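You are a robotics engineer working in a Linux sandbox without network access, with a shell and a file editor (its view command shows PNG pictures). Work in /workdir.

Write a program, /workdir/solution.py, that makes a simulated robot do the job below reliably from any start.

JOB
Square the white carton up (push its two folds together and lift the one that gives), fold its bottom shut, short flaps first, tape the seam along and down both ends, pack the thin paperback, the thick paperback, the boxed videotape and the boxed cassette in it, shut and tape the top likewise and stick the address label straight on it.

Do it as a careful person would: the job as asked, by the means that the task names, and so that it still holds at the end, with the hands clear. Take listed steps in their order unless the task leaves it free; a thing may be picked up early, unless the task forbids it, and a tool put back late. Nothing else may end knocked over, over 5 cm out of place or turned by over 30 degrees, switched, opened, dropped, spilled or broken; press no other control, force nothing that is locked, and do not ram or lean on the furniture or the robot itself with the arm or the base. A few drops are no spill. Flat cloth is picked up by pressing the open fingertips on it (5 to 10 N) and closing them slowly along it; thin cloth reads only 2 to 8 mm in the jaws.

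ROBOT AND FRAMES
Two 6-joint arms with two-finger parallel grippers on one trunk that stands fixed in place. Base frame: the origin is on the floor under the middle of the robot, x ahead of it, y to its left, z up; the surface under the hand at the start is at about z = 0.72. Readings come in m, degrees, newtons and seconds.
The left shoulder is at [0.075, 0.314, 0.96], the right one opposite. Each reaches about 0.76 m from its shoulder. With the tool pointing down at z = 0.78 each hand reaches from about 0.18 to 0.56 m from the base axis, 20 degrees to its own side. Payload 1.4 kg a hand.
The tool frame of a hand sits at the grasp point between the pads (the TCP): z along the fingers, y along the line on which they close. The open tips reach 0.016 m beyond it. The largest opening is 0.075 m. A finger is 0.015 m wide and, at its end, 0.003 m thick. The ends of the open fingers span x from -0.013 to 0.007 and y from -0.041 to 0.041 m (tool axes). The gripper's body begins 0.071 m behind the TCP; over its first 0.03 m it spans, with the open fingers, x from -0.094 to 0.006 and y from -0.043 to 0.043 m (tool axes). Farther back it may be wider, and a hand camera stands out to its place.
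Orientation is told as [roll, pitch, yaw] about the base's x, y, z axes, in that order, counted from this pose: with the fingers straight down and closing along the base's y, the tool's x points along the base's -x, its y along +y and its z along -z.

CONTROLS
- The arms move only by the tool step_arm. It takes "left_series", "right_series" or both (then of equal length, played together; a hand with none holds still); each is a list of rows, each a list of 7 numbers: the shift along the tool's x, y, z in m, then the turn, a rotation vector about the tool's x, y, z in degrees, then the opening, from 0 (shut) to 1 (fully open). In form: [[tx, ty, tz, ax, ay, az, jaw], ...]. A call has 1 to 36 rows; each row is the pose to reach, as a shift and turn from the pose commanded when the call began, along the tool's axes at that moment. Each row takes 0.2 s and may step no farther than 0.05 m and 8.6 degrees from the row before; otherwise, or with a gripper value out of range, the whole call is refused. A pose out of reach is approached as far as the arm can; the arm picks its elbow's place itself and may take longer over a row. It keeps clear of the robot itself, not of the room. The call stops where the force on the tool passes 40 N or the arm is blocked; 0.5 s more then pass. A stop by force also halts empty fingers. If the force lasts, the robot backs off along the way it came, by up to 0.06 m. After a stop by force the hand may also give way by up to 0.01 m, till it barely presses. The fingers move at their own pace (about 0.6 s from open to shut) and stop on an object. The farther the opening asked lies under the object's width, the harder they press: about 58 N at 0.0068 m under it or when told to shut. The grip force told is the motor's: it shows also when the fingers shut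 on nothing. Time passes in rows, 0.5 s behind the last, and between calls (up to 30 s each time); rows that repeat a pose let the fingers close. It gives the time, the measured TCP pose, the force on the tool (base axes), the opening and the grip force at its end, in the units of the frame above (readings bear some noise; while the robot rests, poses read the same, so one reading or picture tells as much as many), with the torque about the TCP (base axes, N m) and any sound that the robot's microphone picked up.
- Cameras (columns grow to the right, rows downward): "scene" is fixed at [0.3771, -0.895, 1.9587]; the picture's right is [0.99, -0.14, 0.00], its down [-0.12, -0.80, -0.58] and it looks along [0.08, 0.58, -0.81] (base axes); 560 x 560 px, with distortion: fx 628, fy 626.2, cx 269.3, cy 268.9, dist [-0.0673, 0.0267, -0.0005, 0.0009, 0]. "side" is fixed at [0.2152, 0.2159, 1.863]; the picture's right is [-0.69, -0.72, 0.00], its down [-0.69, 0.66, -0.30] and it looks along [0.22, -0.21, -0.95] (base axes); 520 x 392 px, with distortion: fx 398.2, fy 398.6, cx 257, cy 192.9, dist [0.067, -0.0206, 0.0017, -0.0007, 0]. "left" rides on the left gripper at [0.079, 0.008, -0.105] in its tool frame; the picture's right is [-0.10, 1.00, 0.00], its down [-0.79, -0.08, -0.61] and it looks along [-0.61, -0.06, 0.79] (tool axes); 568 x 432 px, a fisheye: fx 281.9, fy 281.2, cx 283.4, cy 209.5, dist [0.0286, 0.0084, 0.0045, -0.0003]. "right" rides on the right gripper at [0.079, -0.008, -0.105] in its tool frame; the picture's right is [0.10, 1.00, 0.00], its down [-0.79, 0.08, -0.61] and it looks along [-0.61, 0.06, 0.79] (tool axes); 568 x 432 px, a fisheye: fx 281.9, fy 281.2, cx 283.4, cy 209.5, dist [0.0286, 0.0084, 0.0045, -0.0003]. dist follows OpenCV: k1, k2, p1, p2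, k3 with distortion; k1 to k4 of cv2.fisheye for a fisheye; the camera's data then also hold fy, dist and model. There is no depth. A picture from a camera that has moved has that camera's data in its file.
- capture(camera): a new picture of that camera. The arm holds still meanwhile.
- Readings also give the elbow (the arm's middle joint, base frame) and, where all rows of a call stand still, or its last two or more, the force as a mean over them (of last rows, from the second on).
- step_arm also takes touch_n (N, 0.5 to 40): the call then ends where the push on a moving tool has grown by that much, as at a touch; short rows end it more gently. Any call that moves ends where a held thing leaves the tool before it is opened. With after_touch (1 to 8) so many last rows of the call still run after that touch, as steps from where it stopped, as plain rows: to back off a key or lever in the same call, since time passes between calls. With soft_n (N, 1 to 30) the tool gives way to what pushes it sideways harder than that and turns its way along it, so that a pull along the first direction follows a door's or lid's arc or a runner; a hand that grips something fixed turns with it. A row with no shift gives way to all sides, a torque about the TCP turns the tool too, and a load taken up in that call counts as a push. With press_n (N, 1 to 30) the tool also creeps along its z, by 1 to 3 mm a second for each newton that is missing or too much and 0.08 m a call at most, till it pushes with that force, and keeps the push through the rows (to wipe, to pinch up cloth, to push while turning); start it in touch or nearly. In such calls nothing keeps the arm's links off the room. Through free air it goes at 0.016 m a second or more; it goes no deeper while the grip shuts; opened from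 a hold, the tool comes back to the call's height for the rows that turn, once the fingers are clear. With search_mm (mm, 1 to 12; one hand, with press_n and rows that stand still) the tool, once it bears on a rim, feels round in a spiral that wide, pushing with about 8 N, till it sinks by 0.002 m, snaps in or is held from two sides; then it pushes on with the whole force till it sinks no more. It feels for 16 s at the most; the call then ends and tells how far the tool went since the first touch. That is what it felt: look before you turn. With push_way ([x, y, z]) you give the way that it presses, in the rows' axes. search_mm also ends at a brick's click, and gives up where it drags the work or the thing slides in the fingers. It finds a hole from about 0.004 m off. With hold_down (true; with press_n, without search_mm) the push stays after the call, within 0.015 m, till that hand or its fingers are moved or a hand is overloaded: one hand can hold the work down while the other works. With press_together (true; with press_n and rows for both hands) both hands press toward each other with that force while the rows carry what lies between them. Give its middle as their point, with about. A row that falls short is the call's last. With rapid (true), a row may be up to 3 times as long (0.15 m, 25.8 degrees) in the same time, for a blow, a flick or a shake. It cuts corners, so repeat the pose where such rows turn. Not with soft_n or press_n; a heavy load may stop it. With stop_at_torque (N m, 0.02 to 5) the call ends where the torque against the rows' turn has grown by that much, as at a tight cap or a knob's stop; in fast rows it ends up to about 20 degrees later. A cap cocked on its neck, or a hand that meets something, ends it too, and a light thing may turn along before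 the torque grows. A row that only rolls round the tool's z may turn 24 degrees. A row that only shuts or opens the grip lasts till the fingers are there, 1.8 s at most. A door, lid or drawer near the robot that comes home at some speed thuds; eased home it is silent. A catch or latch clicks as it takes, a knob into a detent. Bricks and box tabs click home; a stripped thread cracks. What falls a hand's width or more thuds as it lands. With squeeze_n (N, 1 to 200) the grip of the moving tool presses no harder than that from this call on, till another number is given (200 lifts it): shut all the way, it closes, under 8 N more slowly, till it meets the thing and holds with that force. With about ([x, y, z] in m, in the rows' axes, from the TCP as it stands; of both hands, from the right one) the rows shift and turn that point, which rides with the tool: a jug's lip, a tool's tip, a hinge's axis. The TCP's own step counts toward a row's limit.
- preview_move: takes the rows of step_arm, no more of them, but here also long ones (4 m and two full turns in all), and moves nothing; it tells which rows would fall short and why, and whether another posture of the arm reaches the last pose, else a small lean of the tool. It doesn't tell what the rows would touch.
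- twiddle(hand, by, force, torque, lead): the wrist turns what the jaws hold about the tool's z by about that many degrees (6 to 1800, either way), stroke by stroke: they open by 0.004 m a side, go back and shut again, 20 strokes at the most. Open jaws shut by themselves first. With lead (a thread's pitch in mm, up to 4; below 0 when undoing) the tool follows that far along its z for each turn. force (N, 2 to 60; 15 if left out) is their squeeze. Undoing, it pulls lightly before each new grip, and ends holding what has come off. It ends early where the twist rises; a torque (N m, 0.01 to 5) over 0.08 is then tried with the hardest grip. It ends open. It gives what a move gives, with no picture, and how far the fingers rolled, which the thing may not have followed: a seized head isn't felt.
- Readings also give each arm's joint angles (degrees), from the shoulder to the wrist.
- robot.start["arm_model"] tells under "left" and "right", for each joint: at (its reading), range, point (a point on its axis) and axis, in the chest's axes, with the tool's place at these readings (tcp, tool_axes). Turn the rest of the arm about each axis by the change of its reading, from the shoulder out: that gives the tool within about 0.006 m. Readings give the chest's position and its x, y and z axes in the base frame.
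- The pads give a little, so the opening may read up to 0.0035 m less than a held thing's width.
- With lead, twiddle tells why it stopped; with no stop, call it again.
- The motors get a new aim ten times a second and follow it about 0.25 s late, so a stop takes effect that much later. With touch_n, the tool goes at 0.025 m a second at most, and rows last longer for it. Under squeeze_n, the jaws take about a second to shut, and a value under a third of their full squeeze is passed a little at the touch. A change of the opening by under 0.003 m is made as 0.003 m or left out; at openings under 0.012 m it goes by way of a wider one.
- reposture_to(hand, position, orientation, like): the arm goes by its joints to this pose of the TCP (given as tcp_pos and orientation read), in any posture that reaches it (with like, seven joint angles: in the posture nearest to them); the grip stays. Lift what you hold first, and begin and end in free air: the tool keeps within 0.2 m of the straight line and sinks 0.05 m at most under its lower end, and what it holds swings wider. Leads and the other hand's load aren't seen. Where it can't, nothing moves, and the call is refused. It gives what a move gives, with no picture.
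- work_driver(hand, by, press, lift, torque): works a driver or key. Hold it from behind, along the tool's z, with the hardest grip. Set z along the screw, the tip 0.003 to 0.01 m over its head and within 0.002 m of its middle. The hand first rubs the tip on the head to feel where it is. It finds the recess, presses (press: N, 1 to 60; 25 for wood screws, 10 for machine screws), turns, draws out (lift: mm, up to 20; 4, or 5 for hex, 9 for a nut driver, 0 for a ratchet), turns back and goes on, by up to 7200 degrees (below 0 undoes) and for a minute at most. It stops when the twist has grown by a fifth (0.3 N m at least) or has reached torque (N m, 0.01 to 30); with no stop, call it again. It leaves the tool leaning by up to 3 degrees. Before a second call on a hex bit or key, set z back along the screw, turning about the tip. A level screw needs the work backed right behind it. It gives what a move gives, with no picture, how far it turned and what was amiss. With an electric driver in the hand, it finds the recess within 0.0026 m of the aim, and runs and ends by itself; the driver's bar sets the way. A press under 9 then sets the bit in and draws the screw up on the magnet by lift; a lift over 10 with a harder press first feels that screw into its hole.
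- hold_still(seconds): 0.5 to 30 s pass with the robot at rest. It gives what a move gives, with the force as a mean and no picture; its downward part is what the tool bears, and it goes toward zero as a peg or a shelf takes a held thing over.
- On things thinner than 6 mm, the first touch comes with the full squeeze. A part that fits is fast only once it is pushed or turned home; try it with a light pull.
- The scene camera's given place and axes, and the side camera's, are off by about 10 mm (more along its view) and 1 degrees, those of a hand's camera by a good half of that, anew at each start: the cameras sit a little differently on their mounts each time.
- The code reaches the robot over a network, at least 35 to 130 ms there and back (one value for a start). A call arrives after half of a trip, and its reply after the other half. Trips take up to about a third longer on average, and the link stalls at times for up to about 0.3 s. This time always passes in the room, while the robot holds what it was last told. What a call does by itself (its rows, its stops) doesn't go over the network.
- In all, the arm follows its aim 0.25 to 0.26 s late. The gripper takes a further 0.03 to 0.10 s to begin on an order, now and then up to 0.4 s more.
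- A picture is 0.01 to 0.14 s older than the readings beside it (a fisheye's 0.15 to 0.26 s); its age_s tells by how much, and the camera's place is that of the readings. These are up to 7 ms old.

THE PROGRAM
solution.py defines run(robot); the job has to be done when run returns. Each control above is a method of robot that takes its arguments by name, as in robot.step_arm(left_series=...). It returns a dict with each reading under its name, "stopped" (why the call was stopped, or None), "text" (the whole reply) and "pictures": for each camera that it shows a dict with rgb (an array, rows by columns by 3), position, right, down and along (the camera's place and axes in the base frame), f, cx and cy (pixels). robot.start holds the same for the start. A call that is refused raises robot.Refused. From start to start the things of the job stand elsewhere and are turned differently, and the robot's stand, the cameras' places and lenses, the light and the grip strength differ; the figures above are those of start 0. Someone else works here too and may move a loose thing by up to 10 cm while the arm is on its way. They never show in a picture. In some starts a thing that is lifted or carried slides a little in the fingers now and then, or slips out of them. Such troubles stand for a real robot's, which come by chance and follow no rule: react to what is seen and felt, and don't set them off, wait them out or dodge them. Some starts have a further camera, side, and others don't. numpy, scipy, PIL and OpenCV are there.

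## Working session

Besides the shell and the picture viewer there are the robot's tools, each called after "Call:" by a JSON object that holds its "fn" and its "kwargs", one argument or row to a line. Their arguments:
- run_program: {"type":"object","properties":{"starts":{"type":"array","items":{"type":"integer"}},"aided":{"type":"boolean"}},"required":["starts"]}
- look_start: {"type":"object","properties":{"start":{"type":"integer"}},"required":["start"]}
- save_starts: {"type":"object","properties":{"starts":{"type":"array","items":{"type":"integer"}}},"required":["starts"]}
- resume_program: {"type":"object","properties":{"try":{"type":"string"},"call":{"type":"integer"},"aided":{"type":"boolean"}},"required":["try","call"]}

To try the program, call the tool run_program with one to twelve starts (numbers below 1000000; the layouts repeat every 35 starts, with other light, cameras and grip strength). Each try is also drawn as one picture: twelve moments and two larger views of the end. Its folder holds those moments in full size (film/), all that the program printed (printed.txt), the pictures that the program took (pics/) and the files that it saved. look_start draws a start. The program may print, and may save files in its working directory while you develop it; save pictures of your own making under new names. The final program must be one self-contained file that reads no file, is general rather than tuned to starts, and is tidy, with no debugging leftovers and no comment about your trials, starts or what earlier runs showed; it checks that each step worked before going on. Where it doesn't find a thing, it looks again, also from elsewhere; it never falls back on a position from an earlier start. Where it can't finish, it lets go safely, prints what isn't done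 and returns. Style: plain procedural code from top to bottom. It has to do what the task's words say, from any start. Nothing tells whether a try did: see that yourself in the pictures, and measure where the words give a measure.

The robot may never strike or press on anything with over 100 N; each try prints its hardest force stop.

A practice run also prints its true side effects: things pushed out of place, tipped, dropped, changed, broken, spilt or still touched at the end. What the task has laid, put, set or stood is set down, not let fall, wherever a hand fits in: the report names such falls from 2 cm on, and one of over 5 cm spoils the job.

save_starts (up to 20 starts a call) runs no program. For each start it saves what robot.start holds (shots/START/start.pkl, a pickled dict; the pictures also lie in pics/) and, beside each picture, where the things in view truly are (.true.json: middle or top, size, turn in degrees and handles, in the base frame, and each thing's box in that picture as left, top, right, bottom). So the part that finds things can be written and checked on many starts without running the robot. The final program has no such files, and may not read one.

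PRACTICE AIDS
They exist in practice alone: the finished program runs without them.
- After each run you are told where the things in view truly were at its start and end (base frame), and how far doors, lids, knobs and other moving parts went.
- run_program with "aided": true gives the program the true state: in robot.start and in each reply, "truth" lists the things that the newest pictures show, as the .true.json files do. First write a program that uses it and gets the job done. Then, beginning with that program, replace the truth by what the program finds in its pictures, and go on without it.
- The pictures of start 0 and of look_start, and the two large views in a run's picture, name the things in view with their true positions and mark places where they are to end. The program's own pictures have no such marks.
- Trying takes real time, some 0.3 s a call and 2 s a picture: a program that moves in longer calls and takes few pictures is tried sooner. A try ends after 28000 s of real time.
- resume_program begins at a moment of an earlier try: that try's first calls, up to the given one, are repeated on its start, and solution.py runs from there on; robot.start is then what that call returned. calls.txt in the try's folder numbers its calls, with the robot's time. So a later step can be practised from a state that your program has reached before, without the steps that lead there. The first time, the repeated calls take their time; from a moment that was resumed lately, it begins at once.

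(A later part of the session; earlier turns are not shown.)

```bash
cd /workdir; cat src/move.py src/cam.py
```

```text
# ---------------------------------------------------------------- moving

def note(r):
    """Keeps a reply, and where the hands truly are."""
    S["last"] = r
    for h in HANDS:
        m = S[h]
        m["read"] = np.array(r[h + "_joint angles"])[JOINTS]
        m["width"], m["force"] = r[h + "_width"], np.array(r[h + "_wrist_force"])
        m["lag"] = m.get("sent", m["read"]) - m["read"]
        place(h)
    return r


def place(h):
    m = S[h]
    m["q"] = m["read"] + m["offset"] + droop(h, m["read"]) - FLEX / SOFT * m["lag"]
    m["p"], m["R"] = forward(h, m["q"])[:2]


def stay(h):
    """Follows the robot when it makes the pose that it has reached its command."""
    m = S[h]
    m["sent"] = m["read"]
    m["aim"] = forward(h, m["read"] + m["offset"] + droop(h, m["read"]))[:2]


def begin(robot):
    S["robot"] = robot
    S["room"] = {"table": [box((0.6, 0, TABLE - 0.05), (0.75, 2, 0.1)), box((-0.1, 0, 0.72), (0.4, 0.8, 0.4))]}
    S["fixed"] = [name for name in robot.start["pictures"] if name not in HANDS]
    S.update({name: {} for name in S["fixed"]})
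    load_arms(robot.start)
    note(robot.start)
    for h in HANDS:
        stay(h)
        S[h]["jaw"] = min(1.0, S[h]["width"] / 0.075)


def blend(a, b, t):
    return a[0] + t * (b[0] - a[0]), a[1] @ Rotation.from_rotvec(t * Rotation.from_matrix(a[1].T @ b[1]).as_rotvec()).as_matrix()


def within_reach(h, p, R, margin=4.0):
    """The axes R, pitched as little as needed for the arm to reach p."""
    if solve(h, p, R)[1] >= margin:
        return R
    pitches = np.array(sorted(range(-70, 71), key=abs))
    across = unit(np.cross(EZ, p - S[h]["shoulder"]))
    choices = Rotation.from_rotvec(np.radians(pitches)[:, None] * across).as_matrix() @ R
    room = solve(h, p, choices)[1]
    return choices[np.argmax(np.minimum(room, margin))]


def play(tracks, **options):
    """Runs rows of true (position, axes, jaw) for one or both hands."""
    for k in range(0, len(next(iter(tracks.values()))), 36):
        series = {}
        for h, track in tracks.items():
            m = S[h]
            p0, R0 = forward(h, m["sent"])[:2]
            series[h + "_series"] = []
            for p, R, m["jaw"] in track[k:k + 36]:
                q = solve(h, p, R)[0]
                m["sent"], m["aim"] = q - m["offset"] - droop(h, q), (p, R)
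                p, R = forward(h, m["sent"])[:2]
                series[h + "_series"].append(np.r_[R0.T @ (p - p0), rotvec(R0.T @ R), m["jaw"]].tolist())
        r = S["robot"].step_arm(**series, **options)
        if not r["stopped"] and "out of reach" in r["text"]:
            r["stopped"] = "out of reach"
        if r["stopped"]:
            for h in HANDS if "passed its limit" in r["stopped"] else tracks:
                S[h]["read"] = np.array(r[h + "_joint angles"])[JOINTS]
                stay(h)
            return note(r)
        note(r)
    return r


def rows(ways, step, turn):
    """Cuts lists of way points, one list for each hand, into rows that are short enough."""
    now = {h: (*S[h]["aim"], S[h]["jaw"]) for h in ways}
    tracks = {h: [] for h in ways}
    for k in range(max(len(w) for w in ways.values())):
        to = {}
        for h, w in ways.items():
            given = (tuple(w[k]) + (None, None))[:3] if k < len(w) else (None, None, None)
            to[h] = tuple(old if new is None else new for old, new in zip(now[h], given))
        n = max(max(1, math.ceil(np.linalg.norm(to[h][0] - now[h][0]) / step - 1e-6),
                    math.ceil(np.linalg.norm(rotvec(now[h][1].T @ to[h][1])) / turn - 1e-6)) for h in ways)
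        for h in ways:
            tracks[h] += [(*blend(now[h], to[h], (i + 1) / n), to[h][2]) for i in range(n)]
        now = to
    return tracks


def go(left=None, right=None, step=0.03, turn=7.0, rest=0, **options):
    """Moves through lists of way points (position, axes, jaw); None keeps a part as it is."""
    ways = {h: w if isinstance(w, list) else [w] for h, w in (("left", left), ("right", right)) if w is not None}
    tracks = {h: [(p, within_reach(h, p, R), jaw) for p, R, jaw in track] for h, track in rows(ways, step, turn).items()}
    return play({h: track + track[-1:] * rest for h, track in rows(tracks, 0.047, 8.1).items()}, **options)


def other(h):
    return HANDS[1 - HANDS.index(h)]


def obstacles(*without):
    return [b for name, boxes in S["room"].items() if name not in without for b in boxes]


def route(h, goal, margin=0.025):
    """Way points to a pose along straight lines of the joints, with a detour where something is in the way."""
    jaw, boxes = max(S[h]["jaw"], goal[2]), obstacles()
    fellow = arm_balls(other(h), *S[other(h)]["aim"], S[other(h)]["jaw"])[::2]

    def clearance(q):
        balls = arm_balls(h, *forward(h, q)[:2], jaw, q)
        return min(gap(balls, boxes), between(balls[::2], fellow) - 0.02)

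    def joints(p, R, up=0.0, back=0.0):
        p = p + up * EZ + back * unit((S[h]["shoulder"] - p) * vec(1, 1, 0))
        low, high = S[h]["range"].T + S[h]["offset"]
        return np.clip(solve(h, p, within_reach(h, p, R, 8))[0], low + 5, high - 5)

    a, b = S[h]["aim"], (goal[0], within_reach(h, *goal[:2]))
    qa, qb = solve(h, *a)[0], solve(h, *b)[0]
    ca, cb = min(margin, clearance(qa)), min(margin, clearance(qb))
    detours = [[]]
    for up, back in ((0.04, 0), (0.08, 0), (0.08, 0.06), (0.13, 0.03), (0.13, 0.1), (0.2, 0.06), (0.2, 0.14), (0.27, 0.1)):
        ua, ub = joints(*a, up, back * 0.5), joints(*b, up, back * 0.5)
        detours += [[ub], [ua], [ua, ub], [ua, joints(*blend(a, b, 0.5), up * 1.3, back), ub]]
    best = (-1.0, None)
    for via in detours:
        stops = [qa] + via + [qb]
        path = np.vstack([np.linspace(p, q, 2 + int(np.abs(q - p).max() / 5))[1:] for p, q in zip(stops, stops[1:])])
        worst = 0.0
        for i in np.random.default_rng(0).permutation(len(path)):
            need = min(margin, ca + 0.0006 * np.abs(path[i] - qa).max(), cb + 0.0006 * np.abs(path[i] - qb).max())
            worst = min(worst, clearance(path[i]) - need)
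            if worst < best[0]:
                break
        if worst > best[0]:
            best = (worst, path)
        if worst > -0.002:
            break
    return [forward(h, q)[:2] + (goal[2],) for q in best[1][:-1]] + [b + (goal[2],)]


def travel(h, goal, **options):
    return go(**{h: route(h, goal)}, step=0.045, turn=8.0, **options)


def finger(p, R, jaw, side=0):
    """The way point that puts the outer corner of one finger's end (side 1 or -1), or the point between both, at p."""
    return np.asarray(p) - R @ vec(0.001, side * (jaw * 0.0375 + 0.0023), 0.016), R, jaw


def finger_now(h, side=0):
    return S[h]["p"] + S[h]["R"] @ vec(0.001, side * (S[h]["width"] / 2 + 0.0023), 0.016)


def moved(way, shift, jaw=None):
    return way[0] + shift, way[1], way[2] if jaw is None else jaw


def ease(h, ways, *without):
    """How well a hand can take way points: the least of its room in the joints (3 mm a degree) and its gap to things."""
    least, boxes = 1.0, obstacles(*without)
    for p, R, jaw in ways:
        q, room = solve(h, p, R)
        if room < 0:
            return room / 1000
        least = min(least, room / 300, gap(arm_balls(h, p, R, jaw, q), boxes))
    return least


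def leaning(h, way, force, at=None):
    """The way point to command so that the hand stays at `way` while it pushes with `force` at the point `at`."""
    p, R = way[:2]
    q, _ = solve(h, p, R)
    _, _, points, dirs = forward(h, q)
    at = p + R @ vec(0, 0, 0.016) if at is None else at
    torque = np.cross(dirs, at - points) @ force
    p0, R0, _, _ = forward(h, q)
    p1, R1, _, _ = forward(h, q + torque * (SOFT + FLEX) + S[h].get("bias", 0))
    return (p + p1 - p0, R1 @ R0.T @ R) + tuple(way[2:])


def settle(most=0.025, times=2, **ways):
    """Commands beyond way points by what the soft arms lack, till the fingertips are there."""
    for _ in range(times):
        moves = {}
        for h, (p, R, jaw) in ways.items():
            lack = p + R @ FINGER_END - S[h]["p"] - S[h]["R"] @ FINGER_END
            beyond = S[h]["aim"][0] + 0.9 * lack - p
            if np.linalg.norm(lack) > 0.0025:
                moves[h] = (p + beyond * min(1.0, most / np.linalg.norm(beyond)), S[h]["aim"][1], jaw)
        if not moves:
            return
        go(**moves, step=0.012)


def steady(h, way, times=2):
    """Learns by how much the joints sag at a way point, and commands that much beyond it."""
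    for _ in range(times):
        S[h]["bias"] = np.clip(S[h].get("bias", 0) + 0.85 * (solve(h, *way[:2])[0] - solve(h, S[h]["p"], S[h]["R"])[0]), -12, 12)
        go(**{h: leaning(h, way, np.zeros(3))}, step=0.015, rest=1)


# ---------------------------------------------------------------- cameras

def camera(name, pic):
    """A picture with its lens and its place."""
    return dict(name=name, rgb=np.asarray(pic["rgb"]), at=np.array(pic["position"], float),
                R=square(np.column_stack([pic["right"], pic["down"], pic["along"]])),
                f=vec(pic["f"], pic.get("fy", pic["f"])), c=vec(pic["cx"], pic["cy"]),
                dist=np.array(pic["dist"], float))


def project(cam, points):
    """Pixels of points in the base frame."""
    P, k = (np.asarray(points, float) - cam["at"]) @ cam["R"], cam["dist"]
    if cam["name"] in HANDS:
        side = np.maximum(np.hypot(P[..., 0], P[..., 1]), 1e-9)
        angle = np.arctan2(side, P[..., 2])
        s = np.minimum(angle * angle, 2.0)
        xy = P[..., :2] * (angle * (1 + s * (k[0] + s * (k[1] + s * (k[2] + s * k[3])))) / side)[..., None]
    else:
        x, y = (P[..., i] / np.maximum(P[..., 2], 0.01) for i in (0, 1))
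        s = np.minimum(x * x + y * y, 1.0)
        g = 1 + s * (k[0] + s * (k[1] + s * k[4]))
        xy = np.stack([x * g + 2 * k[2] * x * y + k[3] * (s + 2 * x * x), y * g + k[2] * (s + 2 * y * y) + 2 * k[3] * x * y], -1)
    return xy * cam["f"] + cam["c"]


def rays(cam, pixels):
    """The lines of sight through pixels, in the camera's axes."""
    K = np.array([[cam["f"][0], 0, cam["c"][0]], [0, cam["f"][1], cam["c"][1]], [0, 0, 1]])
    lens = cv2.fisheye if cam["name"] in HANDS else cv2
    xy = lens.undistortPoints(np.asarray(pixels, float).reshape(-1, 1, 2), K, cam["dist"])[:, 0]
    d = np.c_[xy, np.ones(len(xy))]
    return d / np.linalg.norm(d, axis=1, keepdims=True)


def sample(cam, image, pixels):
    """An image's values at a table of pixels, and where these are in view and not hidden."""
    u, v = pixels[..., 0].astype(np.float32), pixels[..., 1].astype(np.float32)
    hidden = cv2.remap(cam["hidden"], u, v, cv2.INTER_LINEAR, borderValue=255)
    return cv2.remap(image, u, v, cv2.INTER_LINEAR), hidden == 0


def shadow(cam, balls, grow):
    """The mask of the pixels that balls hide."""
    mask = np.zeros(cam["rgb"].shape[:2], np.uint8)
    far = np.linalg.norm(balls[:, :3] - cam["at"], axis=1)
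    for (u, v), d, r in zip(project(cam, balls[:, :3]), far, balls[:, 3] + grow):
        if d > r + 0.01:
            cv2.circle(mask, (int(u), int(v)), int(cam["f"][0] * r / d), 255, -1)
    return mask


def look(name):
    """A new picture, with the camera's true place and the mask of what the robot itself hides."""
    cam = camera(name, S["robot"].capture(camera=name)["pictures"][name])
    if name in HANDS:
        cam["q"] = S[name]["q"]
    if "mount" in S[name]:
        p, R = (S[name]["p"], S[name]["R"]) if name in HANDS else (np.zeros(3), np.eye(3))
        cam["at"], cam["R"] = p + R @ S[name]["mount"][0], R @ S[name]["mount"][1]
    cam["hidden"] = np.zeros(cam["rgb"].shape[:2], np.uint8)
    for h in HANDS:
        m = S[h]
        balls = arm_balls(h, m["p"], m["R"], m["width"] / 0.075, m["q"])
        if h == name:
            cam["hidden"] |= shadow(cam, balls[:len(balls) - ARM_BALLS], 0.008)
        else:
            cam["hidden"] |= shadow(cam, balls, 0.015)
    return cam
```

```bash
cd /workdir; cat src/calib.py src/see.py src/carton.py
```

```text
# ---------------------------------------------------------------- calibration

SURVEY = [(-21, 10, 85, 75, 70, -5), (-17, 13, 74, 75, 88, -79), (10, -2, 122, 27, 125, -71),
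          (5, 15, 70, 80, 100, 80), (13, -30, 120, 73, 93, 69), (22, -15, 115, 52, 65, 5),
          (35, -8, 87, 78, 79, 77), (47, 7, 103, 64, 92, 35), (46, -1, 70, 76, 127, -87)]
BASE_PITCH = -0.6


def features(cam):
    """Lines of sight (camera axes) and descriptors of a picture's features."""
    grey = cv2.createCLAHE(2.0, (4, 4)).apply(cv2.cvtColor(cam["rgb"], cv2.COLOR_RGB2GRAY))
    keys, found = cv2.SIFT_create(1500, contrastThreshold=0.02).detectAndCompute(grey, 255 - cam["hidden"])
    return rays(cam, np.array([k.pt for k in keys]) - 0.25), np.sqrt(found / found.sum(1, keepdims=True))


def matches(cams):
    """Features seen in two pictures: the pictures' numbers and the two lines of sight."""
    found, parts = [features(c) for c in cams], []
    for i, (a, about_a) in enumerate(found):
        for j, (b, about_b) in enumerate(found[:i]):
            unlike = np.maximum(1 - about_a @ about_b.T, 0)
            best, two = unlike.argmin(1), np.partition(unlike, 1, axis=1)
            sure = np.flatnonzero((two[:, 0] < 0.64 * two[:, 1]) & (unlike.argmin(0)[best] == np.arange(len(best))))
            parts.append((np.full(len(sure), i), np.full(len(sure), j), a[sure], b[best[sure]]))
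    return [np.concatenate(part) for part in zip(*parts)]


def misses(at, R, i, j, a, b):
    """By how many pixels pairs of lines of sight miss each other."""
    a, b, t = np.einsum("nij,nj->ni", R[i], a), np.einsum("nij,nj->ni", R[j], b), at[j] - at[i]
    ta, tb = np.cross(t, a), np.cross(t, b)
    return 300 * (ta * b).sum(1) / np.sqrt((ta * ta + tb * tb).sum(1) + 1e-9)


def robust_step(errors, x, prior, scale):
    """One step of least squares that discounts errors beyond scale and keeps x within about prior."""
    e = errors(x)
    J = np.array([errors(x + d) - e for d in np.diag(prior) * 1e-3]).T * 1e3
    dx = np.zeros(len(x))
    for _ in range(4):
        w = (1 + ((e + J @ dx) / scale) ** 2) ** -2.0 / scale ** 2
        dx = -np.linalg.solve((J.T * w) @ J + np.eye(len(x)), J.T @ (w * e) + x / prior)
    return x + dx * prior


def calibrate(cams):
    """Finds the joints' zero errors, the cameras' mounts and the arms' bases that make all pictures agree."""
    given = {}
    for c in cams:
        h = c["name"]
        p, R = forward(h, c["q"] - droop(h, c["q"]))[:2] if h in HANDS else (np.zeros(3), np.eye(3))
        given.setdefault(h, []).append(np.c_[R.T @ c["R"], R.T @ (c["at"] - p)])
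    given = {name: np.median(mounts, 0) for name, mounts in given.items()}

    def mount(name, x):
        return given[name][:, 3] + x[:3], turned(x[3:]) @ square(given[name][:, :3])

    def poses(x):
        for h, z in zip(HANDS, x[:34].reshape(2, 17)):
            T = turned(vec(z[15], z[16] + BASE_PITCH, 0))
            S[h].update(offset=z[:6], mount=mount(h, z[6:12]), base=(S[h]["shoulder"] + z[12:15] - T @ S[h]["shoulder"], T))
        for c, own in zip(cams, x[34:].reshape(-1, 6)):
            m = S[c["name"]]
            if c["name"] in HANDS:
                p, R = forward(c["name"], c["q"] + m["offset"])[:2]
                c["at"], c["R"] = p + R @ m["mount"][0] + own[:3], turned(own[3:]) @ R @ m["mount"][1]
            else:
                c["at"], c["R"] = m["mount"] = mount(c["name"], own)
        return np.array([c["at"] for c in cams]), np.array([c["R"] for c in cams])

    pairs = matches(cams)
    arm = [1, 0.7, 1, 2.5, 2.5, 2.5] + [0.005] * 3 + [0.5] * 3 + [0.006, 0.006, 0.004, 0.5, 0.5]
    prior = np.concatenate([arm, arm] + [np.repeat((0.0007, 0.08) if c["name"] in HANDS else (0.03, 2), 3) for c in cams])
    x = np.zeros(len(prior))
    for scale in (12, 8, 6, 4, 3, 2, 1.5, 1, 0.7, 0.5, 0.5):
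        near = np.abs(misses(*poses(x), *pairs)) < 4 * scale + 2
        pairs = [part[near] for part in pairs]
        x = robust_step(lambda x: misses(*poses(x), *pairs), x, prior, scale)
    agree = np.abs(misses(*poses(x), *pairs)) < 0.7
    for h in HANDS:
        place(h)
        S[h]["aim"] = forward(h, S[h]["sent"] + S[h]["offset"] + droop(h, S[h]["sent"]))[:2]
    return agree.sum() > 800 and agree.mean() > 0.6


def survey():
    """Pictures of the table from many postures of both arms."""
    cams = [look(name) for name in S["fixed"]]
    for pair in zip(SURVEY[::-1], SURVEY):
        go(**{h: [forward(h, q)[:2] + (1.0,) for q in np.linspace(solve(h, *S[h]["aim"])[0], to, 7)[1:]]
              for h, to in zip(HANDS, pair)}, step=0.045, turn=8, rest=1)
        cams += [look(h) for h in HANDS]
    return cams


# ---------------------------------------------------------------- finding flat shapes

def paint(cam, kind):
    """How pale, blue, warm or red the pixels of a picture are."""
    if kind not in cam:
        r, g, b = np.log(cam["rgb"].astype(np.float32) + 8).transpose(2, 0, 1)
        cam.update(pale=np.minimum(r, np.minimum(g, b)), blue=b - (r + g) / 2, warm=r - b, red=r - g)
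    return cam[kind]


def from_above(cams, kind, points):
    """The pictures laid over each other at a table of points; nearer cameras count more."""
    total, weights = 0.0, 1e-9
    for cam in cams:
        values, seen = sample(cam, paint(cam, kind), project(cam, points))
        weight = seen / ((points - cam["at"]) ** 2).sum(2) ** 1.5
        total, weights = total + values * weight, weights + weight
    return (total / weights).astype(np.float32), np.float32(weights > 1e-6)


def oblong(x, y, length, width):
    return vec(x, y) + vec([1, 1], [-1, 1], [-1, -1], [1, -1]) * vec(length, width) / 2


def disc(x, y, radius):
    return np.array([(x + radius * cosd(a), y + radius * sind(a)) for a in range(0, 360, 15)])


def contrast_at(cams, shapes, centre, reach, yaws, pixel):
    """The place and turn at which shapes (height, paint, weight, outline) stand out most, and how much."""
    n, k = round(reach / pixel), round(max(np.linalg.norm(s[3], axis=1).max() for s in shapes) / pixel) + 6
    steps = np.arange(-n - k, n + k + 1) * pixel
    score = np.zeros((len(yaws), 2 * n + 1, 2 * n + 1))
    for z, kind, weight, outline in shapes:
        values, seen = from_above(cams, kind, vec(*centre[:2], z) + steps[:, None, None] * EX + steps[:, None] * EY)
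        around = cv2.GaussianBlur(values, (0, 0), 2) / np.maximum(cv2.GaussianBlur(seen, (0, 0), 2), 1e-3)
        detail = np.clip((values - around) * seen, -0.2, 0.2)
        for i, yaw in enumerate(yaws):
            corners = (outline @ rot(EZ, yaw)[:2, :2].T / pixel + k + 0.375)[:, ::-1]
            mask = cv2.fillConvexPoly(np.zeros((8 * k + 4, 8 * k + 4), np.uint8), np.int32(np.round(corners * 64)), 1, shift=4)
            mask = cv2.resize(np.float32(mask), (2 * k + 1, 2 * k + 1), interpolation=cv2.INTER_AREA)
            edge = mask - cv2.GaussianBlur(mask, (0, 0), 2)
            score[i] += weight * cv2.matchTemplate(detail, edge / (edge * edge).sum(), cv2.TM_CCORR)
    i, x, y = np.unravel_index(score.argmax(), score.shape)
    return vec(centre[0] + (x - n) * pixel, centre[1] + (y - n) * pixel, TABLE), float(yaws[i]), float(score.max())


def find(cams, shapes, centre, reach, yaw=0, turn=180):
    """Searches coarsely and then finely; gives the place on the table, the turn and the contrast."""
    at, yaw, _ = contrast_at(cams, shapes, centre, reach, yaw + np.arange(-turn, turn + 1, 3), 0.004)
    at, yaw, _ = contrast_at(cams, shapes, at, 0.008, yaw + np.arange(-3, 3.1, 0.75), 0.002)
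    return contrast_at(cams, shapes, at, 0.003, yaw + np.arange(-1, 1.1, 0.25), 0.001)


FLAT = [(0.73, "pale", 1.0, oblong(0, 0, 0.374, 0.276))] + [(0.73, "pale", -0.15, oblong(-0.035, y, 0.006, 0.07)) for y in (-0.1, 0.1)]
GUN = [(0.782, "warm", 0.3, disc(0.129, 0.027, 0.053)), (0.784, "blue", 0.3, disc(0.129, 0.027, 0.036)),
       (0.765, "blue", 1.0, oblong(0, 0, 0.122, 0.026))]
LABEL = [(0.803, "pale", 1.0, oblong(0, 0, 0.114, 0.076))]
ITEMS = {"thin paperback": dict(size=(0.176, 0.02, 0.108), slot=-0.084, paint=("pale", -1.0)),
         "thick paperback": dict(size=(0.178, 0.03, 0.11), slot=-0.028, paint=("blue", 1.0)),
         "boxed videotape": dict(size=(0.19, 0.027, 0.105), slot=0.031, paint=("pale", 0.7)),
         "boxed cassette": dict(size=(0.109, 0.017, 0.07), slot=0.084, paint=("red", 1.0))}
RACK_FLOOR = 0.728


def spine(name, y=0.0):
    item = ITEMS[name]
    return (RACK_FLOOR + item["size"][2], *item["paint"], oblong(0, y, *item["size"][:2]))


# ---------------------------------------------------------------- the carton

LONG, WIDE, HIGH, FLAP, CARD = 0.22, 0.15, 0.126, 0.075, 0.0035


def carton(at, R, shear=90.0, flaps=None):
    """A carton's state. R's columns run along the seam, across it and out of the end that is worked on.
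    Walls and flaps 0 and 2 are the short ones; flaps[0] are at that end; a flap is shut at 90 degrees."""
    return dict(at=np.array(at, float), R=R, shear=shear, flaps=np.zeros((2, 4)) if flaps is None else np.array(flaps, float))


def lying(centre, yaw, shear):
    d = rot(EZ, yaw) @ EX
    return carton(vec(*centre[:2], TABLE + CARD + WIDE / 2 * sind(shear)), np.column_stack([d, EZ, np.cross(d, EZ)]), shear)


def wall(c, k):
    """The middle of a wall's inner face, and the directions along it and out of it."""
    d, m, u = c["R"].T
    slant = cosd(c["shear"]) * d + sind(c["shear"]) * m
    middle, along = ((LONG / 2 * d, slant), (WIDE / 2 * slant, -d), (-LONG / 2 * d, -slant), (-WIDE / 2 * slant, d))[k]
    return c["at"] + middle, along, np.cross(along, u)


def flap(c, k, angle, end=0):
    """The middle of a flap's hinge, and the directions along the hinge, up the flap and out of its outer face."""
    middle, along, out = wall(c, k)
    u = c["R"][:, 2] * (1, -1)[end]
    hinge = middle + u * (HIGH / 2 - (CARD, 0)[k % 2])
    return hinge, along, cosd(angle) * u - sind(angle) * out, cosd(angle) * out + sind(angle) * u


def panels(c):
    """The four walls and the eight flaps as boxes."""
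    boxes = []
    for k in range(4):
        middle, along, out = wall(c, k)
        boxes.append(box(middle + out * CARD / 2, ((WIDE, LONG)[k % 2], HIGH, CARD), np.column_stack([along, c["R"][:, 2], out])))
    for end, k in np.ndindex(2, 4):
        hinge, along, up, out = flap(c, k, c["flaps"][end, k], end)
        boxes.append(box(hinge + up * FLAP / 2 + out * CARD / 2, ((WIDE - 0.006, LONG)[k % 2], FLAP, CARD), np.column_stack([along, up, out])))
    return boxes


def rims(c):
    """Points round both faces of all panels."""
    t = np.linspace(-1, 1, 9)[:-1] + 0.125
    ring = np.r_[np.c_[t, -np.ones(8)], np.c_[np.ones(8), t], np.c_[-t, np.ones(8)], np.c_[-np.ones(8), -t]]
    ring = np.array([np.c_[ring, np.full(32, side)] for side in (-1, 1)])
    return np.concatenate([centre + (ring * half) @ R.T for centre, half, R in panels(c)])


def card_paint(cam):
    """How much the pixels of a picture look like white card, lit or in shade."""
    if "card" not in cam:
        colour = np.log(cam["rgb"].astype(np.float32) + 8) - S[cam["name"]].get("cast", 0)
        r, g, b = np.float32(colour).transpose(2, 0, 1)
        tint = np.maximum(np.maximum(g, b) - r, r - b)
        cam["card"] = np.clip((0.42 - tint) / 0.34, 0, 1) * np.clip((np.minimum(r, b) - 3.9) / 1.2, 0, 1)
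    return cam["card"]


def outline(cam, c):
    """Which rim points lie on the carton's outline in a picture, and the outline's outward normals there."""
    px = project(cam, rims(c)).reshape(-1, 4, 8, 2)
    along = np.gradient(px, axis=2)
    corners = px[:, :, :1] - along[:, :, :1] / 2
    mask = np.zeros(np.array(cam["hidden"].shape) * 2, np.uint8)
    for face in np.concatenate([corners, px], 2).reshape(len(px), -1, 2):
        cv2.fillPoly(mask, [np.int32(face * 32 + 8)], 1, shift=4)
    mask = cv2.morphologyEx(mask, cv2.MORPH_CLOSE, np.ones((9, 9), np.uint8))
    px, along = px.reshape(-1, 2), along.reshape(-1, 2)
    normal = along[:, ::-1] * vec(1, -1) / (np.linalg.norm(along, axis=1, keepdims=True) + 1e-9)
    probes = px[:, None] + normal[:, None] * vec(-5, -0.9, 0.9, 5)[:, None]
    inside = cv2.remap(mask, *np.float32(probes * 2 + 0.5).transpose(2, 0, 1), cv2.INTER_NEAREST) > 0
    side = 1 * (inside[:, 1] & ~inside[:, 2:].any(1)) - 1 * (inside[:, 2] & ~inside[:, :2].any(1))
    which = np.flatnonzero((side != 0) & sample(cam, cam["hidden"], probes)[1].all(1))
    return which, normal[which] * side[which, None]


def varied(c, x):
    return carton(c["at"] + x[:3], turned(x[3:6]) @ c["R"], c["shear"] + x[6], c["flaps"] + x[7:].reshape(2, 4))


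def fit_carton(cams, c, shift=0.02, turn=6.0, shear=3.0, flaps=(6.0, 2.0), tilt=0.3, rise=0.001, reaches=(24, 16, 10, 6, 4, 3)):
    """Moves a guess of the carton till its outline lies on the edges in the pictures; "seen" is the part that does."""
    prior = np.r_[shift, shift, rise, tilt, tilt, turn, shear, (np.zeros((4, 2)) + flaps).T.ravel()]
    x, seen = np.zeros(15), 0.0
    for reach in reaches:
        now, found, offsets = varied(c, x), [], np.arange(-reach - 2, reach + 3)
        points = rims(now).reshape(-1, 3)
        for cam in cams:
            which, normal = outline(cam, now)
            if len(which):
                px = project(cam, points[which])
                values, clear = sample(cam, card_paint(cam), px[:, None] + normal[:, None] * offsets[:, None])
                drop = (values[:, :-2] - values[:, 2:]) * (clear[:, :-2] & clear[:, 2:])
                best = 1 + (drop * np.exp(-0.7 * (offsets[1:-1] / reach) ** 2))[:, 1:-1].argmax(1)
                before, peak, after = (drop[np.arange(len(px)), best + i] for i in (-1, 0, 1))
                offset = offsets[best + 1] + np.clip((after - before) / (4 * peak - 2 * before - 2 * after + 1e-6), -1, 1)
                found.append((cam, which, normal, (px * normal).sum(1) + offset, peak > 0.12))
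        if not found:
            break

        def errors(x):
            points = rims(varied(c, x)).reshape(-1, 3)
            return np.concatenate([np.where(edge, (project(cam, points[which]) * normal).sum(1) - there, 99)
                                   for cam, which, normal, there, edge in found])
        x = robust_step(errors, x, prior, 0.4 * reach)
        seen = float(np.mean(np.abs(errors(x)) < 1.5))
    return dict(varied(c, x), seen=seen)
```

```bash
cd /workdir; cat src/things.py src/dbg.py dev.py; cat exp/e19.py; cat lg.sh
```

```text
# ---------------------------------------------------------------- the things on the table

BOARD = [(0.728, "warm", 1.0, oblong(0, 0, 0.34, 0.27)), (0.728, "warm", -1.0, oblong(0, 0, 0.326, 0.256))]
RACK = [spine(name, item["slot"]) for name, item in ITEMS.items()]
HANDLE = 0.757


def standing(spot, parts):
    """Boxes (x, y, length, width, top) that stand on the table round a spot (place, turn)."""
    R = rot(EZ, spot[1])
    return [box(spot[0] + R @ vec(x, y, (top - TABLE) / 2), (length, width, top - TABLE), R) for x, y, length, width, top in parts]


def put(name, spot):
    """Notes where a thing stands, and the room that it takes."""
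    S[name] = spot[:2]
    if name in ITEMS:
        length, width, height = ITEMS[name]["size"]
        parts = [(0, 0, length, width, RACK_FLOOR + height)]
    else:
        parts = {"gun": [(0, 0, 0.124, 0.025, 0.77), (0.06, 0, 0.025, 0.07, 0.786), (0.129, 0.027, 0.106, 0.06, 0.786),
                         (0.129, 0.027, 0.06, 0.106, 0.786), (0.205, -0.018, 0.085, 0.06, 0.786)],
                 "label": [(0.026, 0, 0.12, 0.118, 0.803)], "board": [(0, 0, 0.34, 0.27, 0.728)],
                 "rack": [(0, 0, 0.205, 0.2, 0.75)]}[name]
    S["room"][name] = standing(spot, parts)
    if name == "label":
        S["room"][name].append(box(spot[0] + 0.082 * EZ, (0.114, 0.076, 0.004), rot(EZ, spot[1])))


def beside(spot, x, y, z=0.0):
    return spot[0] + rot(EZ, spot[1]) @ vec(x, y, z)


def put_carton(c):
    S["carton"], S["room"]["carton"] = c, panels(c)


def table_limits(cams):
    """Notes the table's near edge, and walls off what stands behind the bare table."""
    xs, ys = np.arange(0.15, 0.95, 0.01), np.arange(-0.4, 0.41, 0.05)
    points = xs[:, None, None] * EX + ys[:, None] * EY + TABLE * EZ
    votes = np.zeros(points.shape[:2], np.float32)
    for cam in cams:
        if cam["name"] in HANDS:
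            red, seen = sample(cam, cv2.blur(paint(cam, "red"), (3, 3)), project(cam, points))
            votes += seen & (red - S[cam["name"]]["cast"] @ vec(1, -1, 0) < -0.13)
    covered = np.abs((points - S["carton"]["at"]) @ S["carton"]["R"])
    bare = (votes >= 2) | ((covered[..., 0] < 0.19) & (covered[..., 2] < 0.14))
    bare = bare & np.roll(bare, 1, 0)
    far = np.where(bare.any(0), xs[::-1][bare[::-1].argmax(0)], 0.6)
    S["room"]["far"] = [box((x + 0.105, y, TABLE + 0.17), (0.2, 0.05, 0.34)) for x, y in zip(far, ys) if x < 0.85]
    S["edge"] = float(np.median(xs[(votes >= 2).argmax(0)][np.abs(ys) < 0.26]))


def colour_casts(cams):
    """Takes each camera's idea of white from the flat carton."""
    c = S["carton"]
    points = c["at"] + np.stack(np.meshgrid(np.linspace(-0.15, 0.15, 8), [0.005], np.linspace(-0.1, 0.1, 8)), -1)[0] @ c["R"].T
    for name in {cam["name"] for cam in cams}:
        samples = [sample(cam, cam["rgb"], project(cam, points)) for cam in cams if cam["name"] == name]
        colours = np.log(np.vstack([values[seen] for values, seen in samples] + [[(200, 200, 200)]]) + 8.0)
        S[name]["cast"] = np.clip(np.median(colours - colours.mean(1, keepdims=True), 0), -0.12, 0.12)


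def viewpoint(h, target, sideways=0, least=0.3):
    """A way point from which a hand's camera sees a target clear of the fingers."""
    azimuth = math.degrees(math.atan2(*(target - S[h]["shoulder"])[1::-1])) + sideways
    best = (-1, None)
    for far in least + np.arange(0, 0.21, 0.04):
        for tilt in range(-20, 46, 5):
            R = rot(EZ, azimuth) @ rot(EY, -tilt) @ DOWN
            way = (target - R @ (far * unit((-0.35, 0, 0.94)) + S[h]["mount"][0]), R, 1.0)
            merit = min(ease(h, [way]), 0.03) - 0.01 * far - 1e-5 * tilt
            best = max(best, (merit, way), key=lambda b: b[0])
    return best[1]


def view(h, target, sideways=0, least=0.3):
    travel(h, viewpoint(h, target, sideways, least), rest=1)
    return look(h)


# ---------------------------------------------------------------- debugging
import pickle as _pickle, base64 as _b64, zlib as _zlib
np.set_printoptions(precision=4, suppress=True, linewidth=200)
_shots = [0]
_RESUME = None


def log(*a):
    with open("log.txt", "a") as f:
        print(*a, file=f)


def show(tag, hands=HANDS):
    r = S["last"]
    out = f"[{tag}] t={r.get('time')} {(r.get('stopped') or '')[:70]}"
    for h in hands:
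        m = S[h]
        out += f"\n   {h[0]} p={m['p']} err={np.round((m['p'] - m['aim'][0]) * 1000)} rerr={np.round(rotvec(m['R'] @ m['aim'][1].T))} F={m['force']} w={m['width']} q={np.round(m['q'])}"
    log(out)


def snap(*names):
    return [look(n) for n in names or S["fixed"] if n in S]


def truth():
    return S["truth"]


def tt(tag=""):
    out = f"   T {tag} t={S['last'].get('time')}:"
    parts = []
    for n, t in truth().items():
        if not t.get("fresh"):
            continue
        if n == "white carton":
            out += f" C{t['centre']} yaw {t['yaw']} tilt {t['tilt']};"
        elif "now" in t:
            w = n.split()
            parts.append(f"{w[3][0]}{w[2][0]}={t['now']:g}")
    log(out, " ".join(sorted(parts)))


class _Proxy:
    def __init__(self, robot, n):
        self._r, self.n, self.start, self.Refused = robot, n, robot.start, robot.Refused

    def __getattr__(self, name):
        f = getattr(self._r, name)

        def call(**kw):
            _save()
            r = f(**kw)
            self.n += 1
            _seen(r)
            if r.get("stopped") and "as much as was asked" not in r["stopped"]:
                log("   !! call", self.n, name, r["stopped"][:150])
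            if "sound" in r.get("text", "") or "heard" in r.get("text", ""):
                log("   ~~ call", self.n, [l for l in r["text"].split("\n") if "sound" in l or "heard" in l])
            return r
        return call


def _seen(r):
    for t in S.setdefault("truth", {}).values():
        t["fresh"] = False
    for t in r.get("truth") or []:
        S["truth"][t["name"]] = dict(t, fresh=True)


def _save():
    st = {k: v for k, v in S.items() if k not in ("robot", "cams")}
    st["last"] = {k: v for k, v in st["last"].items() if k != "pictures"}
    with open("states.pkl", "ab") as f:
        _pickle.dump((S["robot"].n, st), f)


def mark(name):
    _save()
    log("#### mark", name, "call", S["robot"].n, "t", S["last"].get("time"))


_begin = begin
def begin(robot):
    if _RESUME:
        states = _pickle.loads(_zlib.decompress(_b64.b64decode(_RESUME)))
        key = lambda r: np.r_[r["left_joint angles"], r["right_joint angles"], r["time"]]
        n, st = min(states, key=lambda s: np.abs(key(s[1]["last"]) - key(robot.start)).sum())
        S.update(st)
        S["robot"] = _Proxy(robot, n)
        note(robot.start if "left_joint angles" in robot.start else S["last"])
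    else:
        _begin(_Proxy(robot, 0))
    _seen(robot.start)
    return S["robot"]


_look = look
def look(h):
    cam = _look(h)
    ok, jpg = cv2.imencode(".png", cam["rgb"])
    _pickle.dump(dict(cam=dict(cam, rgb=jpg), truth=S.get("truth"), n=S["robot"].n, state={k: v for k, v in S.items() if k not in ('robot', 'last', 'truth')}), open(f"look_{S['robot'].n:04d}_{h}.pkl", "wb"))
    return cam
import pickle,glob,sys,json,time
for _n in open('/workdir/src/ORDER').read().split(): exec(compile(open(f'/workdir/src/{_n}.py').read(),f'/workdir/src/{_n}.py','exec'))
np.set_printoptions(precision=4, suppress=True, linewidth=200)
sys.path.insert(0,'/workdir')
from mont import mont
def start(s): return pickle.load(open(f'/workdir/shots/{s}/start.pkl','rb'))
def rundir(run=None):
    if not run: return sorted(glob.glob('/workdir/runs/*'))[-1]
    return (glob.glob('/workdir/runs/'+run) or glob.glob('/workdir/runs/'+run+'_*'))[0]
def looks(run=None,lo=0,hi=99999):
    out=[]
    for f in sorted(glob.glob(rundir(run)+'/look_*.pkl')):
        if lo<=int(f.split('_')[-2])<=hi:
            d=pickle.load(open(f,'rb')); c=d['cam']; c.update(rgb=cv2.imdecode(c['rgb'],1),truth=d['truth'],n=d['n'],state=d['state']); out.append(c)
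    return out
def states(run=None):
    out={}
    with open(rundir(run)+'/states.pkl','rb') as f:
        while True:
            try: n,t=pickle.load(f); out[n]=t
            except EOFError: return out
def bgr(i): return np.ascontiguousarray(i[...,::-1])
def true_things(s):
    out={}
    for f in sorted(glob.glob(f'/workdir/shots/{s}/pics/*.true.json')):
        for t in json.load(open(f))['things']: out[t['name']]=t
    return out
def sheet(ims,cols,name='a',scale=1):
    ims=list(ims); ims+=[0*ims[0]]*(-len(ims)%cols)
    im=np.vstack([np.hstack(ims[k:k+cols]) for k in range(0,len(ims),cols)])
    cv2.imwrite(f'/workdir/v/{name}.png',cv2.resize(im,None,fx=scale,fy=scale,interpolation=cv2.INTER_AREA if scale<1 else cv2.INTER_CUBIC))
load_arms(start(9))
def surveys(*runs):
    DS=pickle.load(open('/workdir/old/survey060.pkl','rb')) if not runs else {}
    for d in sorted(sum([glob.glob(f'/workdir/runs/{r}_*/survey.pkl') for r in runs or ['*']],[])):
        run=d.split('/')[-2]; s=int(run.split('start')[1])
        if s in DS: continue
        C=looks(run)[:18]
        for c,(a,R) in zip(C,pickle.load(open(d,'rb'))): c['at'],c['R']=a,R
        DS[s]=C
    for C in DS.values():
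        for c in C: c.setdefault('name',c.get('hand'))
    return DS
LAYOUTS=pickle.load(open('/workdir/old/layouts.pkl','rb'))
def draw(cam,c,kind=None):
    im=bgr(cam['rgb']).copy() if kind is None else cv2.cvtColor(np.uint8(card_paint(cam)*255),cv2.COLOR_GRAY2BGR)
    im[cam['hidden']>0]//=2
    w,n=outline(cam,c); px=project(cam,rims(c).reshape(-1,3))
    for p in px[w]: cv2.circle(im,(int(p[0]*16),int(p[1]*16)),16,(0,0,255),-1,shift=4)
    return im

def setup(s):
    """room from the truth of a layout"""
    S.clear(); load_arms(start(s)); T=LAYOUTS[s]
    S["room"]={"table": [box((0.6, 0, TABLE - 0.05), (0.75, 2, 0.1)), box((-0.1, 0, 0.72), (0.4, 0.8, 0.4))]}
    flat=lambda p: vec(p[0],p[1],TABLE)
    l=T['address label']; lab=(flat(l['centre']),(l['yaw']+180)%180-90); put('label',lab)
    put('board',(beside(lab,0.065,0.068),lab[1])); put('gun',(beside(S['board'],-0.094,0.053),lab[1]+2))
    a,b=vec(*T['thin paperback']['centre']),vec(*T['boxed cassette']['centre']); rack=(flat((a+b)/2),math.degrees(math.atan2(*(b-a)[1::-1]))-90); put('rack',rack)
    for n,i in ITEMS.items(): put(n,(beside(rack,0,i['slot']),rack[1]))
    if 'white carton' in T:
        c=T['white carton']; put_carton(lying(vec(*c['centre'])+rot(EZ,c['yaw'])@vec(0.075,0,0),c['yaw'],2))
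    else:
        w=T.get('white carton left wall') or T['white carton back wall']; ax=w['axis']; yaw=math.degrees(math.atan2(ax[1],ax[0]))+90
        put_carton(lying(vec(*w['centre'])+rot(EZ,yaw)@vec(0.11 if 'left' in w['name'] else -0.075,0,0),yaw,2))
    S['edge']=0.29
    for h in HANDS: S[h]['mount']=(vec(0.079,0,-0.105),np.eye(3))
def plan_view(extra=(),size=380):
    im=np.full((size*3//5,size,3),255,np.uint8); k=size/1.3
    pt=lambda p:(int((0.65-p[1])*k),int((0.9-p[0])*k))
    for col,boxes in [((150,150,150),obstacles('table','carton')),((0,160,0),S['room'].get('carton',[]))]+list(extra):
        for c,h,R in boxes:
            P=c+(np.array(list(np.ndindex(2,2,2)))*2-1)*h@R.T
            cv2.polylines(im,[cv2.convexHull(np.array([pt(p) for p in P]))],True,col,1)
    return im


def run(robot):
    robot = begin(robot)
    cams = survey()
    ok = calibrate(cams)
    log("calibrated", ok, [(S[h]["offset"].round(1), (S[h]["mount"][0] * 1000).round(1)) for h in HANDS])
    _pickle.dump([(c["at"], c["R"]) for c in cams], open("survey.pkl", "wb"))
    robot.hold_still(seconds=0.5)
    mark("surveyed")
#!/bin/bash
cat $(ls -d runs/* | tail -1)/log.txt | sed -E "s/ ${X:-t}[bflr]=[-0-9.]+//g; s/ w[br]=[-0-9.]+//g; s/ tilt 90//; s/\. +/ /g; s/\.\]/]/g; s/  +/ /g" | cut -c1-${W:-160}
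```

```bash
cd /workdir; cat exp/lib.py exp/e5.py exp/e7.py
```

```text
def frame(az):
    d = rot(EZ, az) @ EX
    return np.column_stack([d, np.cross(EZ, d), EZ])


def on_flap(c, F, k, th, rho=0.055, off=0.0, out=0.0):
    o = F @ [EX, EY, -EX, -EY][k]
    up, nrm = cosd(th) * EZ - sind(th) * o, cosd(th) * o + sind(th) * EZ
    return c + o * (0.11, 0.075)[k % 2] + up * rho + nrm * (0.0035 + out) + F[:, (k + 1) % 2] * off


def tool(F, yaw, tx, ty):
    z = -unit(F @ vec(math.tan(math.radians(tx)), math.tan(math.radians(ty)), 1))
    return axes(z, x=F @ rot(EZ, yaw) @ EX)


def rim():
    """centre of the upper rim and frame of the standing carton, from the truth"""
    t = truth()["white carton"]
    az = (t["yaw"] - 35) % 180 + 35
    F = frame(az)
    w = vec(*t["centre"])
    s = 1 if t["yaw"] % 360 > 180 + 35 or t["yaw"] % 360 < 35 else -1
    a = truth()['white carton left wall']['now']
    return w - (F[:, 1] * sind(a) + F[:, 0] * cosd(a)) * 0.0768 * s + 0.063 * EZ, F


def end(p, R, jaw, side):
    """way point with the outer corner of one finger end at p"""
    return (np.asarray(p) - R @ vec(0.001, side * (jaw * 0.0375 + 0.0023), 0.016), R, jaw)


def up(w, dz):
    return (w[0] + dz * EZ,) + tuple(w[1:])


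def flap_box(c, F, k, th):
    o = F @ [EX, EY, -EX, -EY][k]
    along, nrm = cosd(th) * EZ - sind(th) * o, cosd(th) * o + sind(th) * EZ
    centre = c + o * (0.1118, 0.0768)[k % 2] + along * 0.0375 - (0.0035, 0)[k % 2] * EZ
    return box(centre, (0.075, (0.144, 0.22)[k % 2], 0.0035), np.column_stack([along, np.cross(nrm, along), nrm]))


def wall_box(c, F, k):
    o = F @ [EX, EY, -EX, -EY][k]
    return box(c + o * (0.1118, 0.0768)[k % 2] - 0.1 * EZ, (0.2, (0.157, 0.227)[k % 2], 0.0035), np.column_stack([EZ, np.cross(o, EZ), o]))


def pinch(c, F, k, th, lam, off, rho, jaw, xw):
    """way point: fingers straddle flap k, in its plane, leaning by lam toward +off; xw: wish for tool x"""
    o, e = F @ [EX, EY, -EX, -EY][k], F[:, (k + 1) % 2]
    along, nrm = cosd(th) * EZ - sind(th) * o, cosd(th) * o + sind(th) * EZ
    z = -(cosd(lam) * along + sind(lam) * e)
    R = axes(z, y=nrm)
    if R[:, 0] @ (cosd(lam) * e - sind(lam) * along) * xw < 0:
        R = axes(z, y=-nrm)
    return (c + o * (0.1118, 0.0768)[k % 2] - (0.0035, 0)[k % 2] * EZ + along * rho + e * off, R, jaw)


def rep(tag, c, F, hands=HANDS):
    tt(tag)
    for h in hands:
        t = S[h]
        log("     ", h[0], "tip", np.round(1000 * F.T @ (t["p"] + 0.016 * t["R"][:, 2] - c)), "err", np.round(1000 * F.T @ (t["p"] - t["aim"][0])),
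            "rerr", np.round(F.T @ rotvec(t["R"] @ t["aim"][1].T)), "F", np.round(F.T @ t["force"], 1), "w", t["width"])


ROLLER = vec(0.234, -0.033, 0.002)


def gun_grip(flip, gamma=90, x=0.04):
    z, y = vec(cosd(gamma), 0, -sind(gamma)), EY * (-1 if flip else 1)
    return vec(x, 0, -0.006), np.column_stack([np.cross(y, z), y, z])


def gun_load(G):
    b = np.vstack([line((-0.05, 0, 0), (0.05, 0, 0), 5, 0.02), line((0.16, -0.02, 0), (0.234, -0.03, 0), 3, 0.022)]
                  + [[0.129 + 0.025 * cosd(a), 0.027 + 0.025 * sind(a), 0, 0.03] for a in range(0, 360, 60)])
    return [np.c_[(b[:, :3] - G[0]) @ G[1], b[:, 3]]]


def gun_way(roller, F, beta, G):
    d = F[:, 0]
    X, Y = -EZ * cosd(beta) - d * sind(beta), -d * cosd(beta) + EZ * sind(beta)
    Rg = np.column_stack([X, Y, np.cross(X, Y)])
    return (roller + Rg @ (G[0] - ROLLER), Rg @ G[1], 0)


def tg(tag):
    g = truth()["blue tape gun"]
    log("   G", tag, g["fresh"], g["centre"], g["yaw"], g["tilt"], g["handles"], "w", S["right"]["width"], "F", S["right"]["force"], "err", np.round(1000 * (S["right"]["p"] - S["right"]["aim"][0])), "q", np.round(S["right"]["q"]))


def true_grip():
    """the hand's pose in the gun's frame, from the truth"""
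    g, r = truth()["blue tape gun"], S["right"]
    h = vec(*g["handles"][0]); u = unit(vec(*g["centre"]) - h)
    y = -r["R"][:, 1]; y = unit(y - u * (y @ u))
    Rg = np.column_stack([u, y, np.cross(u, y)]) @ rot(EZ, -math.degrees(math.atan2(0.018, 0.0925)))
    return Rg.T @ (r["p"] - h), Rg.T @ r["R"]


def roller(G):
    r = S["right"]
    return r["p"] + r["R"] @ G[1].T @ (ROLLER - G[0])


def end(p, R, jaw, side):
    """way point with the outer corner of one finger end at p"""
    return (np.asarray(p) - R @ vec(0.001, side * (jaw * 0.0375 + 0.0023), 0.016), R, jaw)


def corner(h, side):
    return S[h]["p"] + S[h]["R"] @ vec(0.001, side * (0.0023 + S[h]["width"] / 2), 0.016)


def sind(a): return math.sin(math.radians(a))
def cosd(a): return math.cos(math.radians(a))


def run(robot):
    robot = begin(robot)
    t = truth()["white carton"]
    c = vec(*t["centre"]); c[2] = TABLE
    yaw = rot(EZ, t["yaw"] + 90)
    v = yaw @ EY
    tl, zl, tr, zr = 20, 0.001, 22, 0.006
    RL, RR = (lambda a: yaw @ rot(EX, -a) @ DOWN), (lambda a: yaw @ rot(EX, a) @ DOWN)
    wr = zr / sind(tr) - 0.0046
    jr = wr / 0.075
    L = c + 0.114 * v + zl * EZ
    Rr = c - (0.268 + (wr + 0.0046) * cosd(tr)) * v
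    go(left=[end(L + v * 0.012 + 0.03 * EZ, RL(tl), 0, 1), end(L + v * 0.012, RL(tl), 0, 1)], right=[end(Rr + 0.03 * EZ, RR(tr), jr, -1), leaning("right", end(Rr, RR(tr), jr, -1), -3 * EZ)], step=0.012, rest=2)
    C = corner("right", 1)
    A = C + 0.368 * v; A[2] = TABLE + zl + 0.0046 * sind(tl)
    go(left=end(A, RL(tl), 0, -1), step=0.008, rest=1)
    def pose(th, push, lift=0.0, a=tl, b=tr):
        shift = 0.14 * (1 - cosd(min(th, 90)))
        pa = A - v * shift + EZ * lift
        pc = C - v * shift + v * 0.15 * (1 - cosd(th)) + EZ * (0.15 * (sind(th) - sind(2)) + lift)
        return pa, pc, unit(pa - pc) * push, a, b
    def both(*poses, **kw):
        return go(left=[leaning("left", end(pa, RL(a), 0, -1), -f) for pa, pc, f, a, b in poses], right=[leaning("right", end(pc, RR(b), jr, 1), f, pc) for pa, pc, f, a, b in poses], **kw)
    go(left=leaning("left", end(A, RL(tl), 0, -1), -v * 10), right=leaning("right", end(C, RR(tr), jr, 1), v * 7 - 3 * EZ, C), step=0.02, turn=5)
    def st(tag):
        tt(tag); log("    gap", round(np.linalg.norm(corner("left", -1) - corner("right", 1)), 3), corner("left", -1), corner("right", 1), S["left"]["force"], S["right"]["force"])
    st("bite")
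    both(pose(2, 14, 0.011), pose(2, 20, 0.011), pose(2, 24, 0.011), pose(2, 28, 0.011), pose(2, 28, 0.011), pose(8, 26, 0.005), pose(15, 20, 0.002), pose(25, 14, 0.002), pose(40, 10, 0.002, 24), step=0.02, turn=5)
    st("40"); mark("open40"); snap("scene")
    both(*[pose(th, 8, 0.002, a) for th, a in ((50, 26), (60, 28), (70, 30), (80, 32), (92, 34))], step=0.02, turn=5)
    st("92"); snap("scene")
    pa, pc, f, a, b = pose(92, 0)
    go(left=end(pa, RL(34), 0, -1), right=leaning("right", end(pc, RR(tr), jr, 1), 4 * v - 10 * EZ, pc), step=0.01)
    st("press")
    go(left=[end(pa + 0.03 * v + 0.02 * EZ, RL(30), 0, -1), end(pa + 0.07 * v + 0.2 * EZ, RL(20), 0, -1)])
    st("alone"); snap("scene")
    for ths in ((100, 110, 120), (130, 140, 150), (160, 170, 176)):
        go(right=[leaning("right", end(pose(th, 0)[1], RR(tr - (th - 90) * 0.2), jr, 1), 4 * v * sind(th) - 10 * EZ, pose(th, 0)[1]) for th in ths], step=0.02)
        st(ths[-1]); snap("scene")
    robot.hold_still(seconds=1.0)
    st("held")
    go(right=[end(pose(th, 0)[1], RR(10), jr, 1) for th in range(170, 65, -10)], step=0.02)
    st("back")
    go(right=(S["right"]["aim"][0] + vec(0, -0.03, 0.05), None))
    st("free"); snap("scene"); mark("square")
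    note(robot.hold_still(seconds=10))
    st("later")


def run(robot):
    robot = begin(robot)
    snap("scene")
    t = truth()["white carton"]
    c0, yaw0 = vec(*t["centre"][:2], 0), t["yaw"] + 90
    c1, az, a, side, bend = vec(0.44, -0.01, 0), 125, -40, 0.03, 28
    def at(s, lift=0.0, b=None):
        Rc = rot(EZ, yaw0 + (az - 90 - yaw0) * s) @ rot(EY, 90 * s)
        c = c0 * (1 - s) + c1 * s
        c[2] = TABLE + lift - min((Rc @ vec(0.138, y, z))[2] for y in (-.113, .113) for z in (-.0785, .0785))
        F = Rc @ rot(EY, bend * (1 - s) if b is None else b)
        return c + Rc @ vec(-0.063, side, 0.0768) + F @ vec(-0.045, 0, 0), F @ axes(rot(EZ, a) @ EX, y=EZ)
    p, R = at(0)
    down = R[:, 1] * -0.018
    go(left=[(p + down - 0.09 * R[:, 2], R, 1), (p + down - 0.06 * R[:, 2], R, 1)])
    show("before"); snap("left"); snap("scene")
    go(left=(p + down, R, 1), step=0.015, rest=1)
    show("in"); snap("left"); snap("scene"); tt("in")
    go(left=[(p + down * 0.6, R, 0.6), (p + down * 0.3, R, 0.3), (p + 0.004 * EZ, R, 0.1), (None, None, 0)], rest=2)
    show("grip"); snap("scene"); tt("grip"); mark("grip")
    go(left=[at(s, 0.004) for s in (0.125, 0.25, 0.375, 0.5)], step=0.02)
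    show("half"); snap("scene"); tt("half")
    go(left=[at(s, 0.004) for s in (0.625, 0.75, 0.875, 1)], step=0.02, rest=1)
    show("up"); snap("scene"); tt("up")
    go(left=at(1), rest=1)
    go(left=[(None, None, 0.2), (None, None, 0.4)], rest=1)
    p, R = at(1)
    go(left=[(p - 0.07 * R[:, 2], R, 0.4), (p - 0.07 * R[:, 2] + vec(-0.03, 0.08, 0.0), R, 0.4)])
    show("free"); snap("scene"); snap("side"); tt("free"); mark("stand")
```

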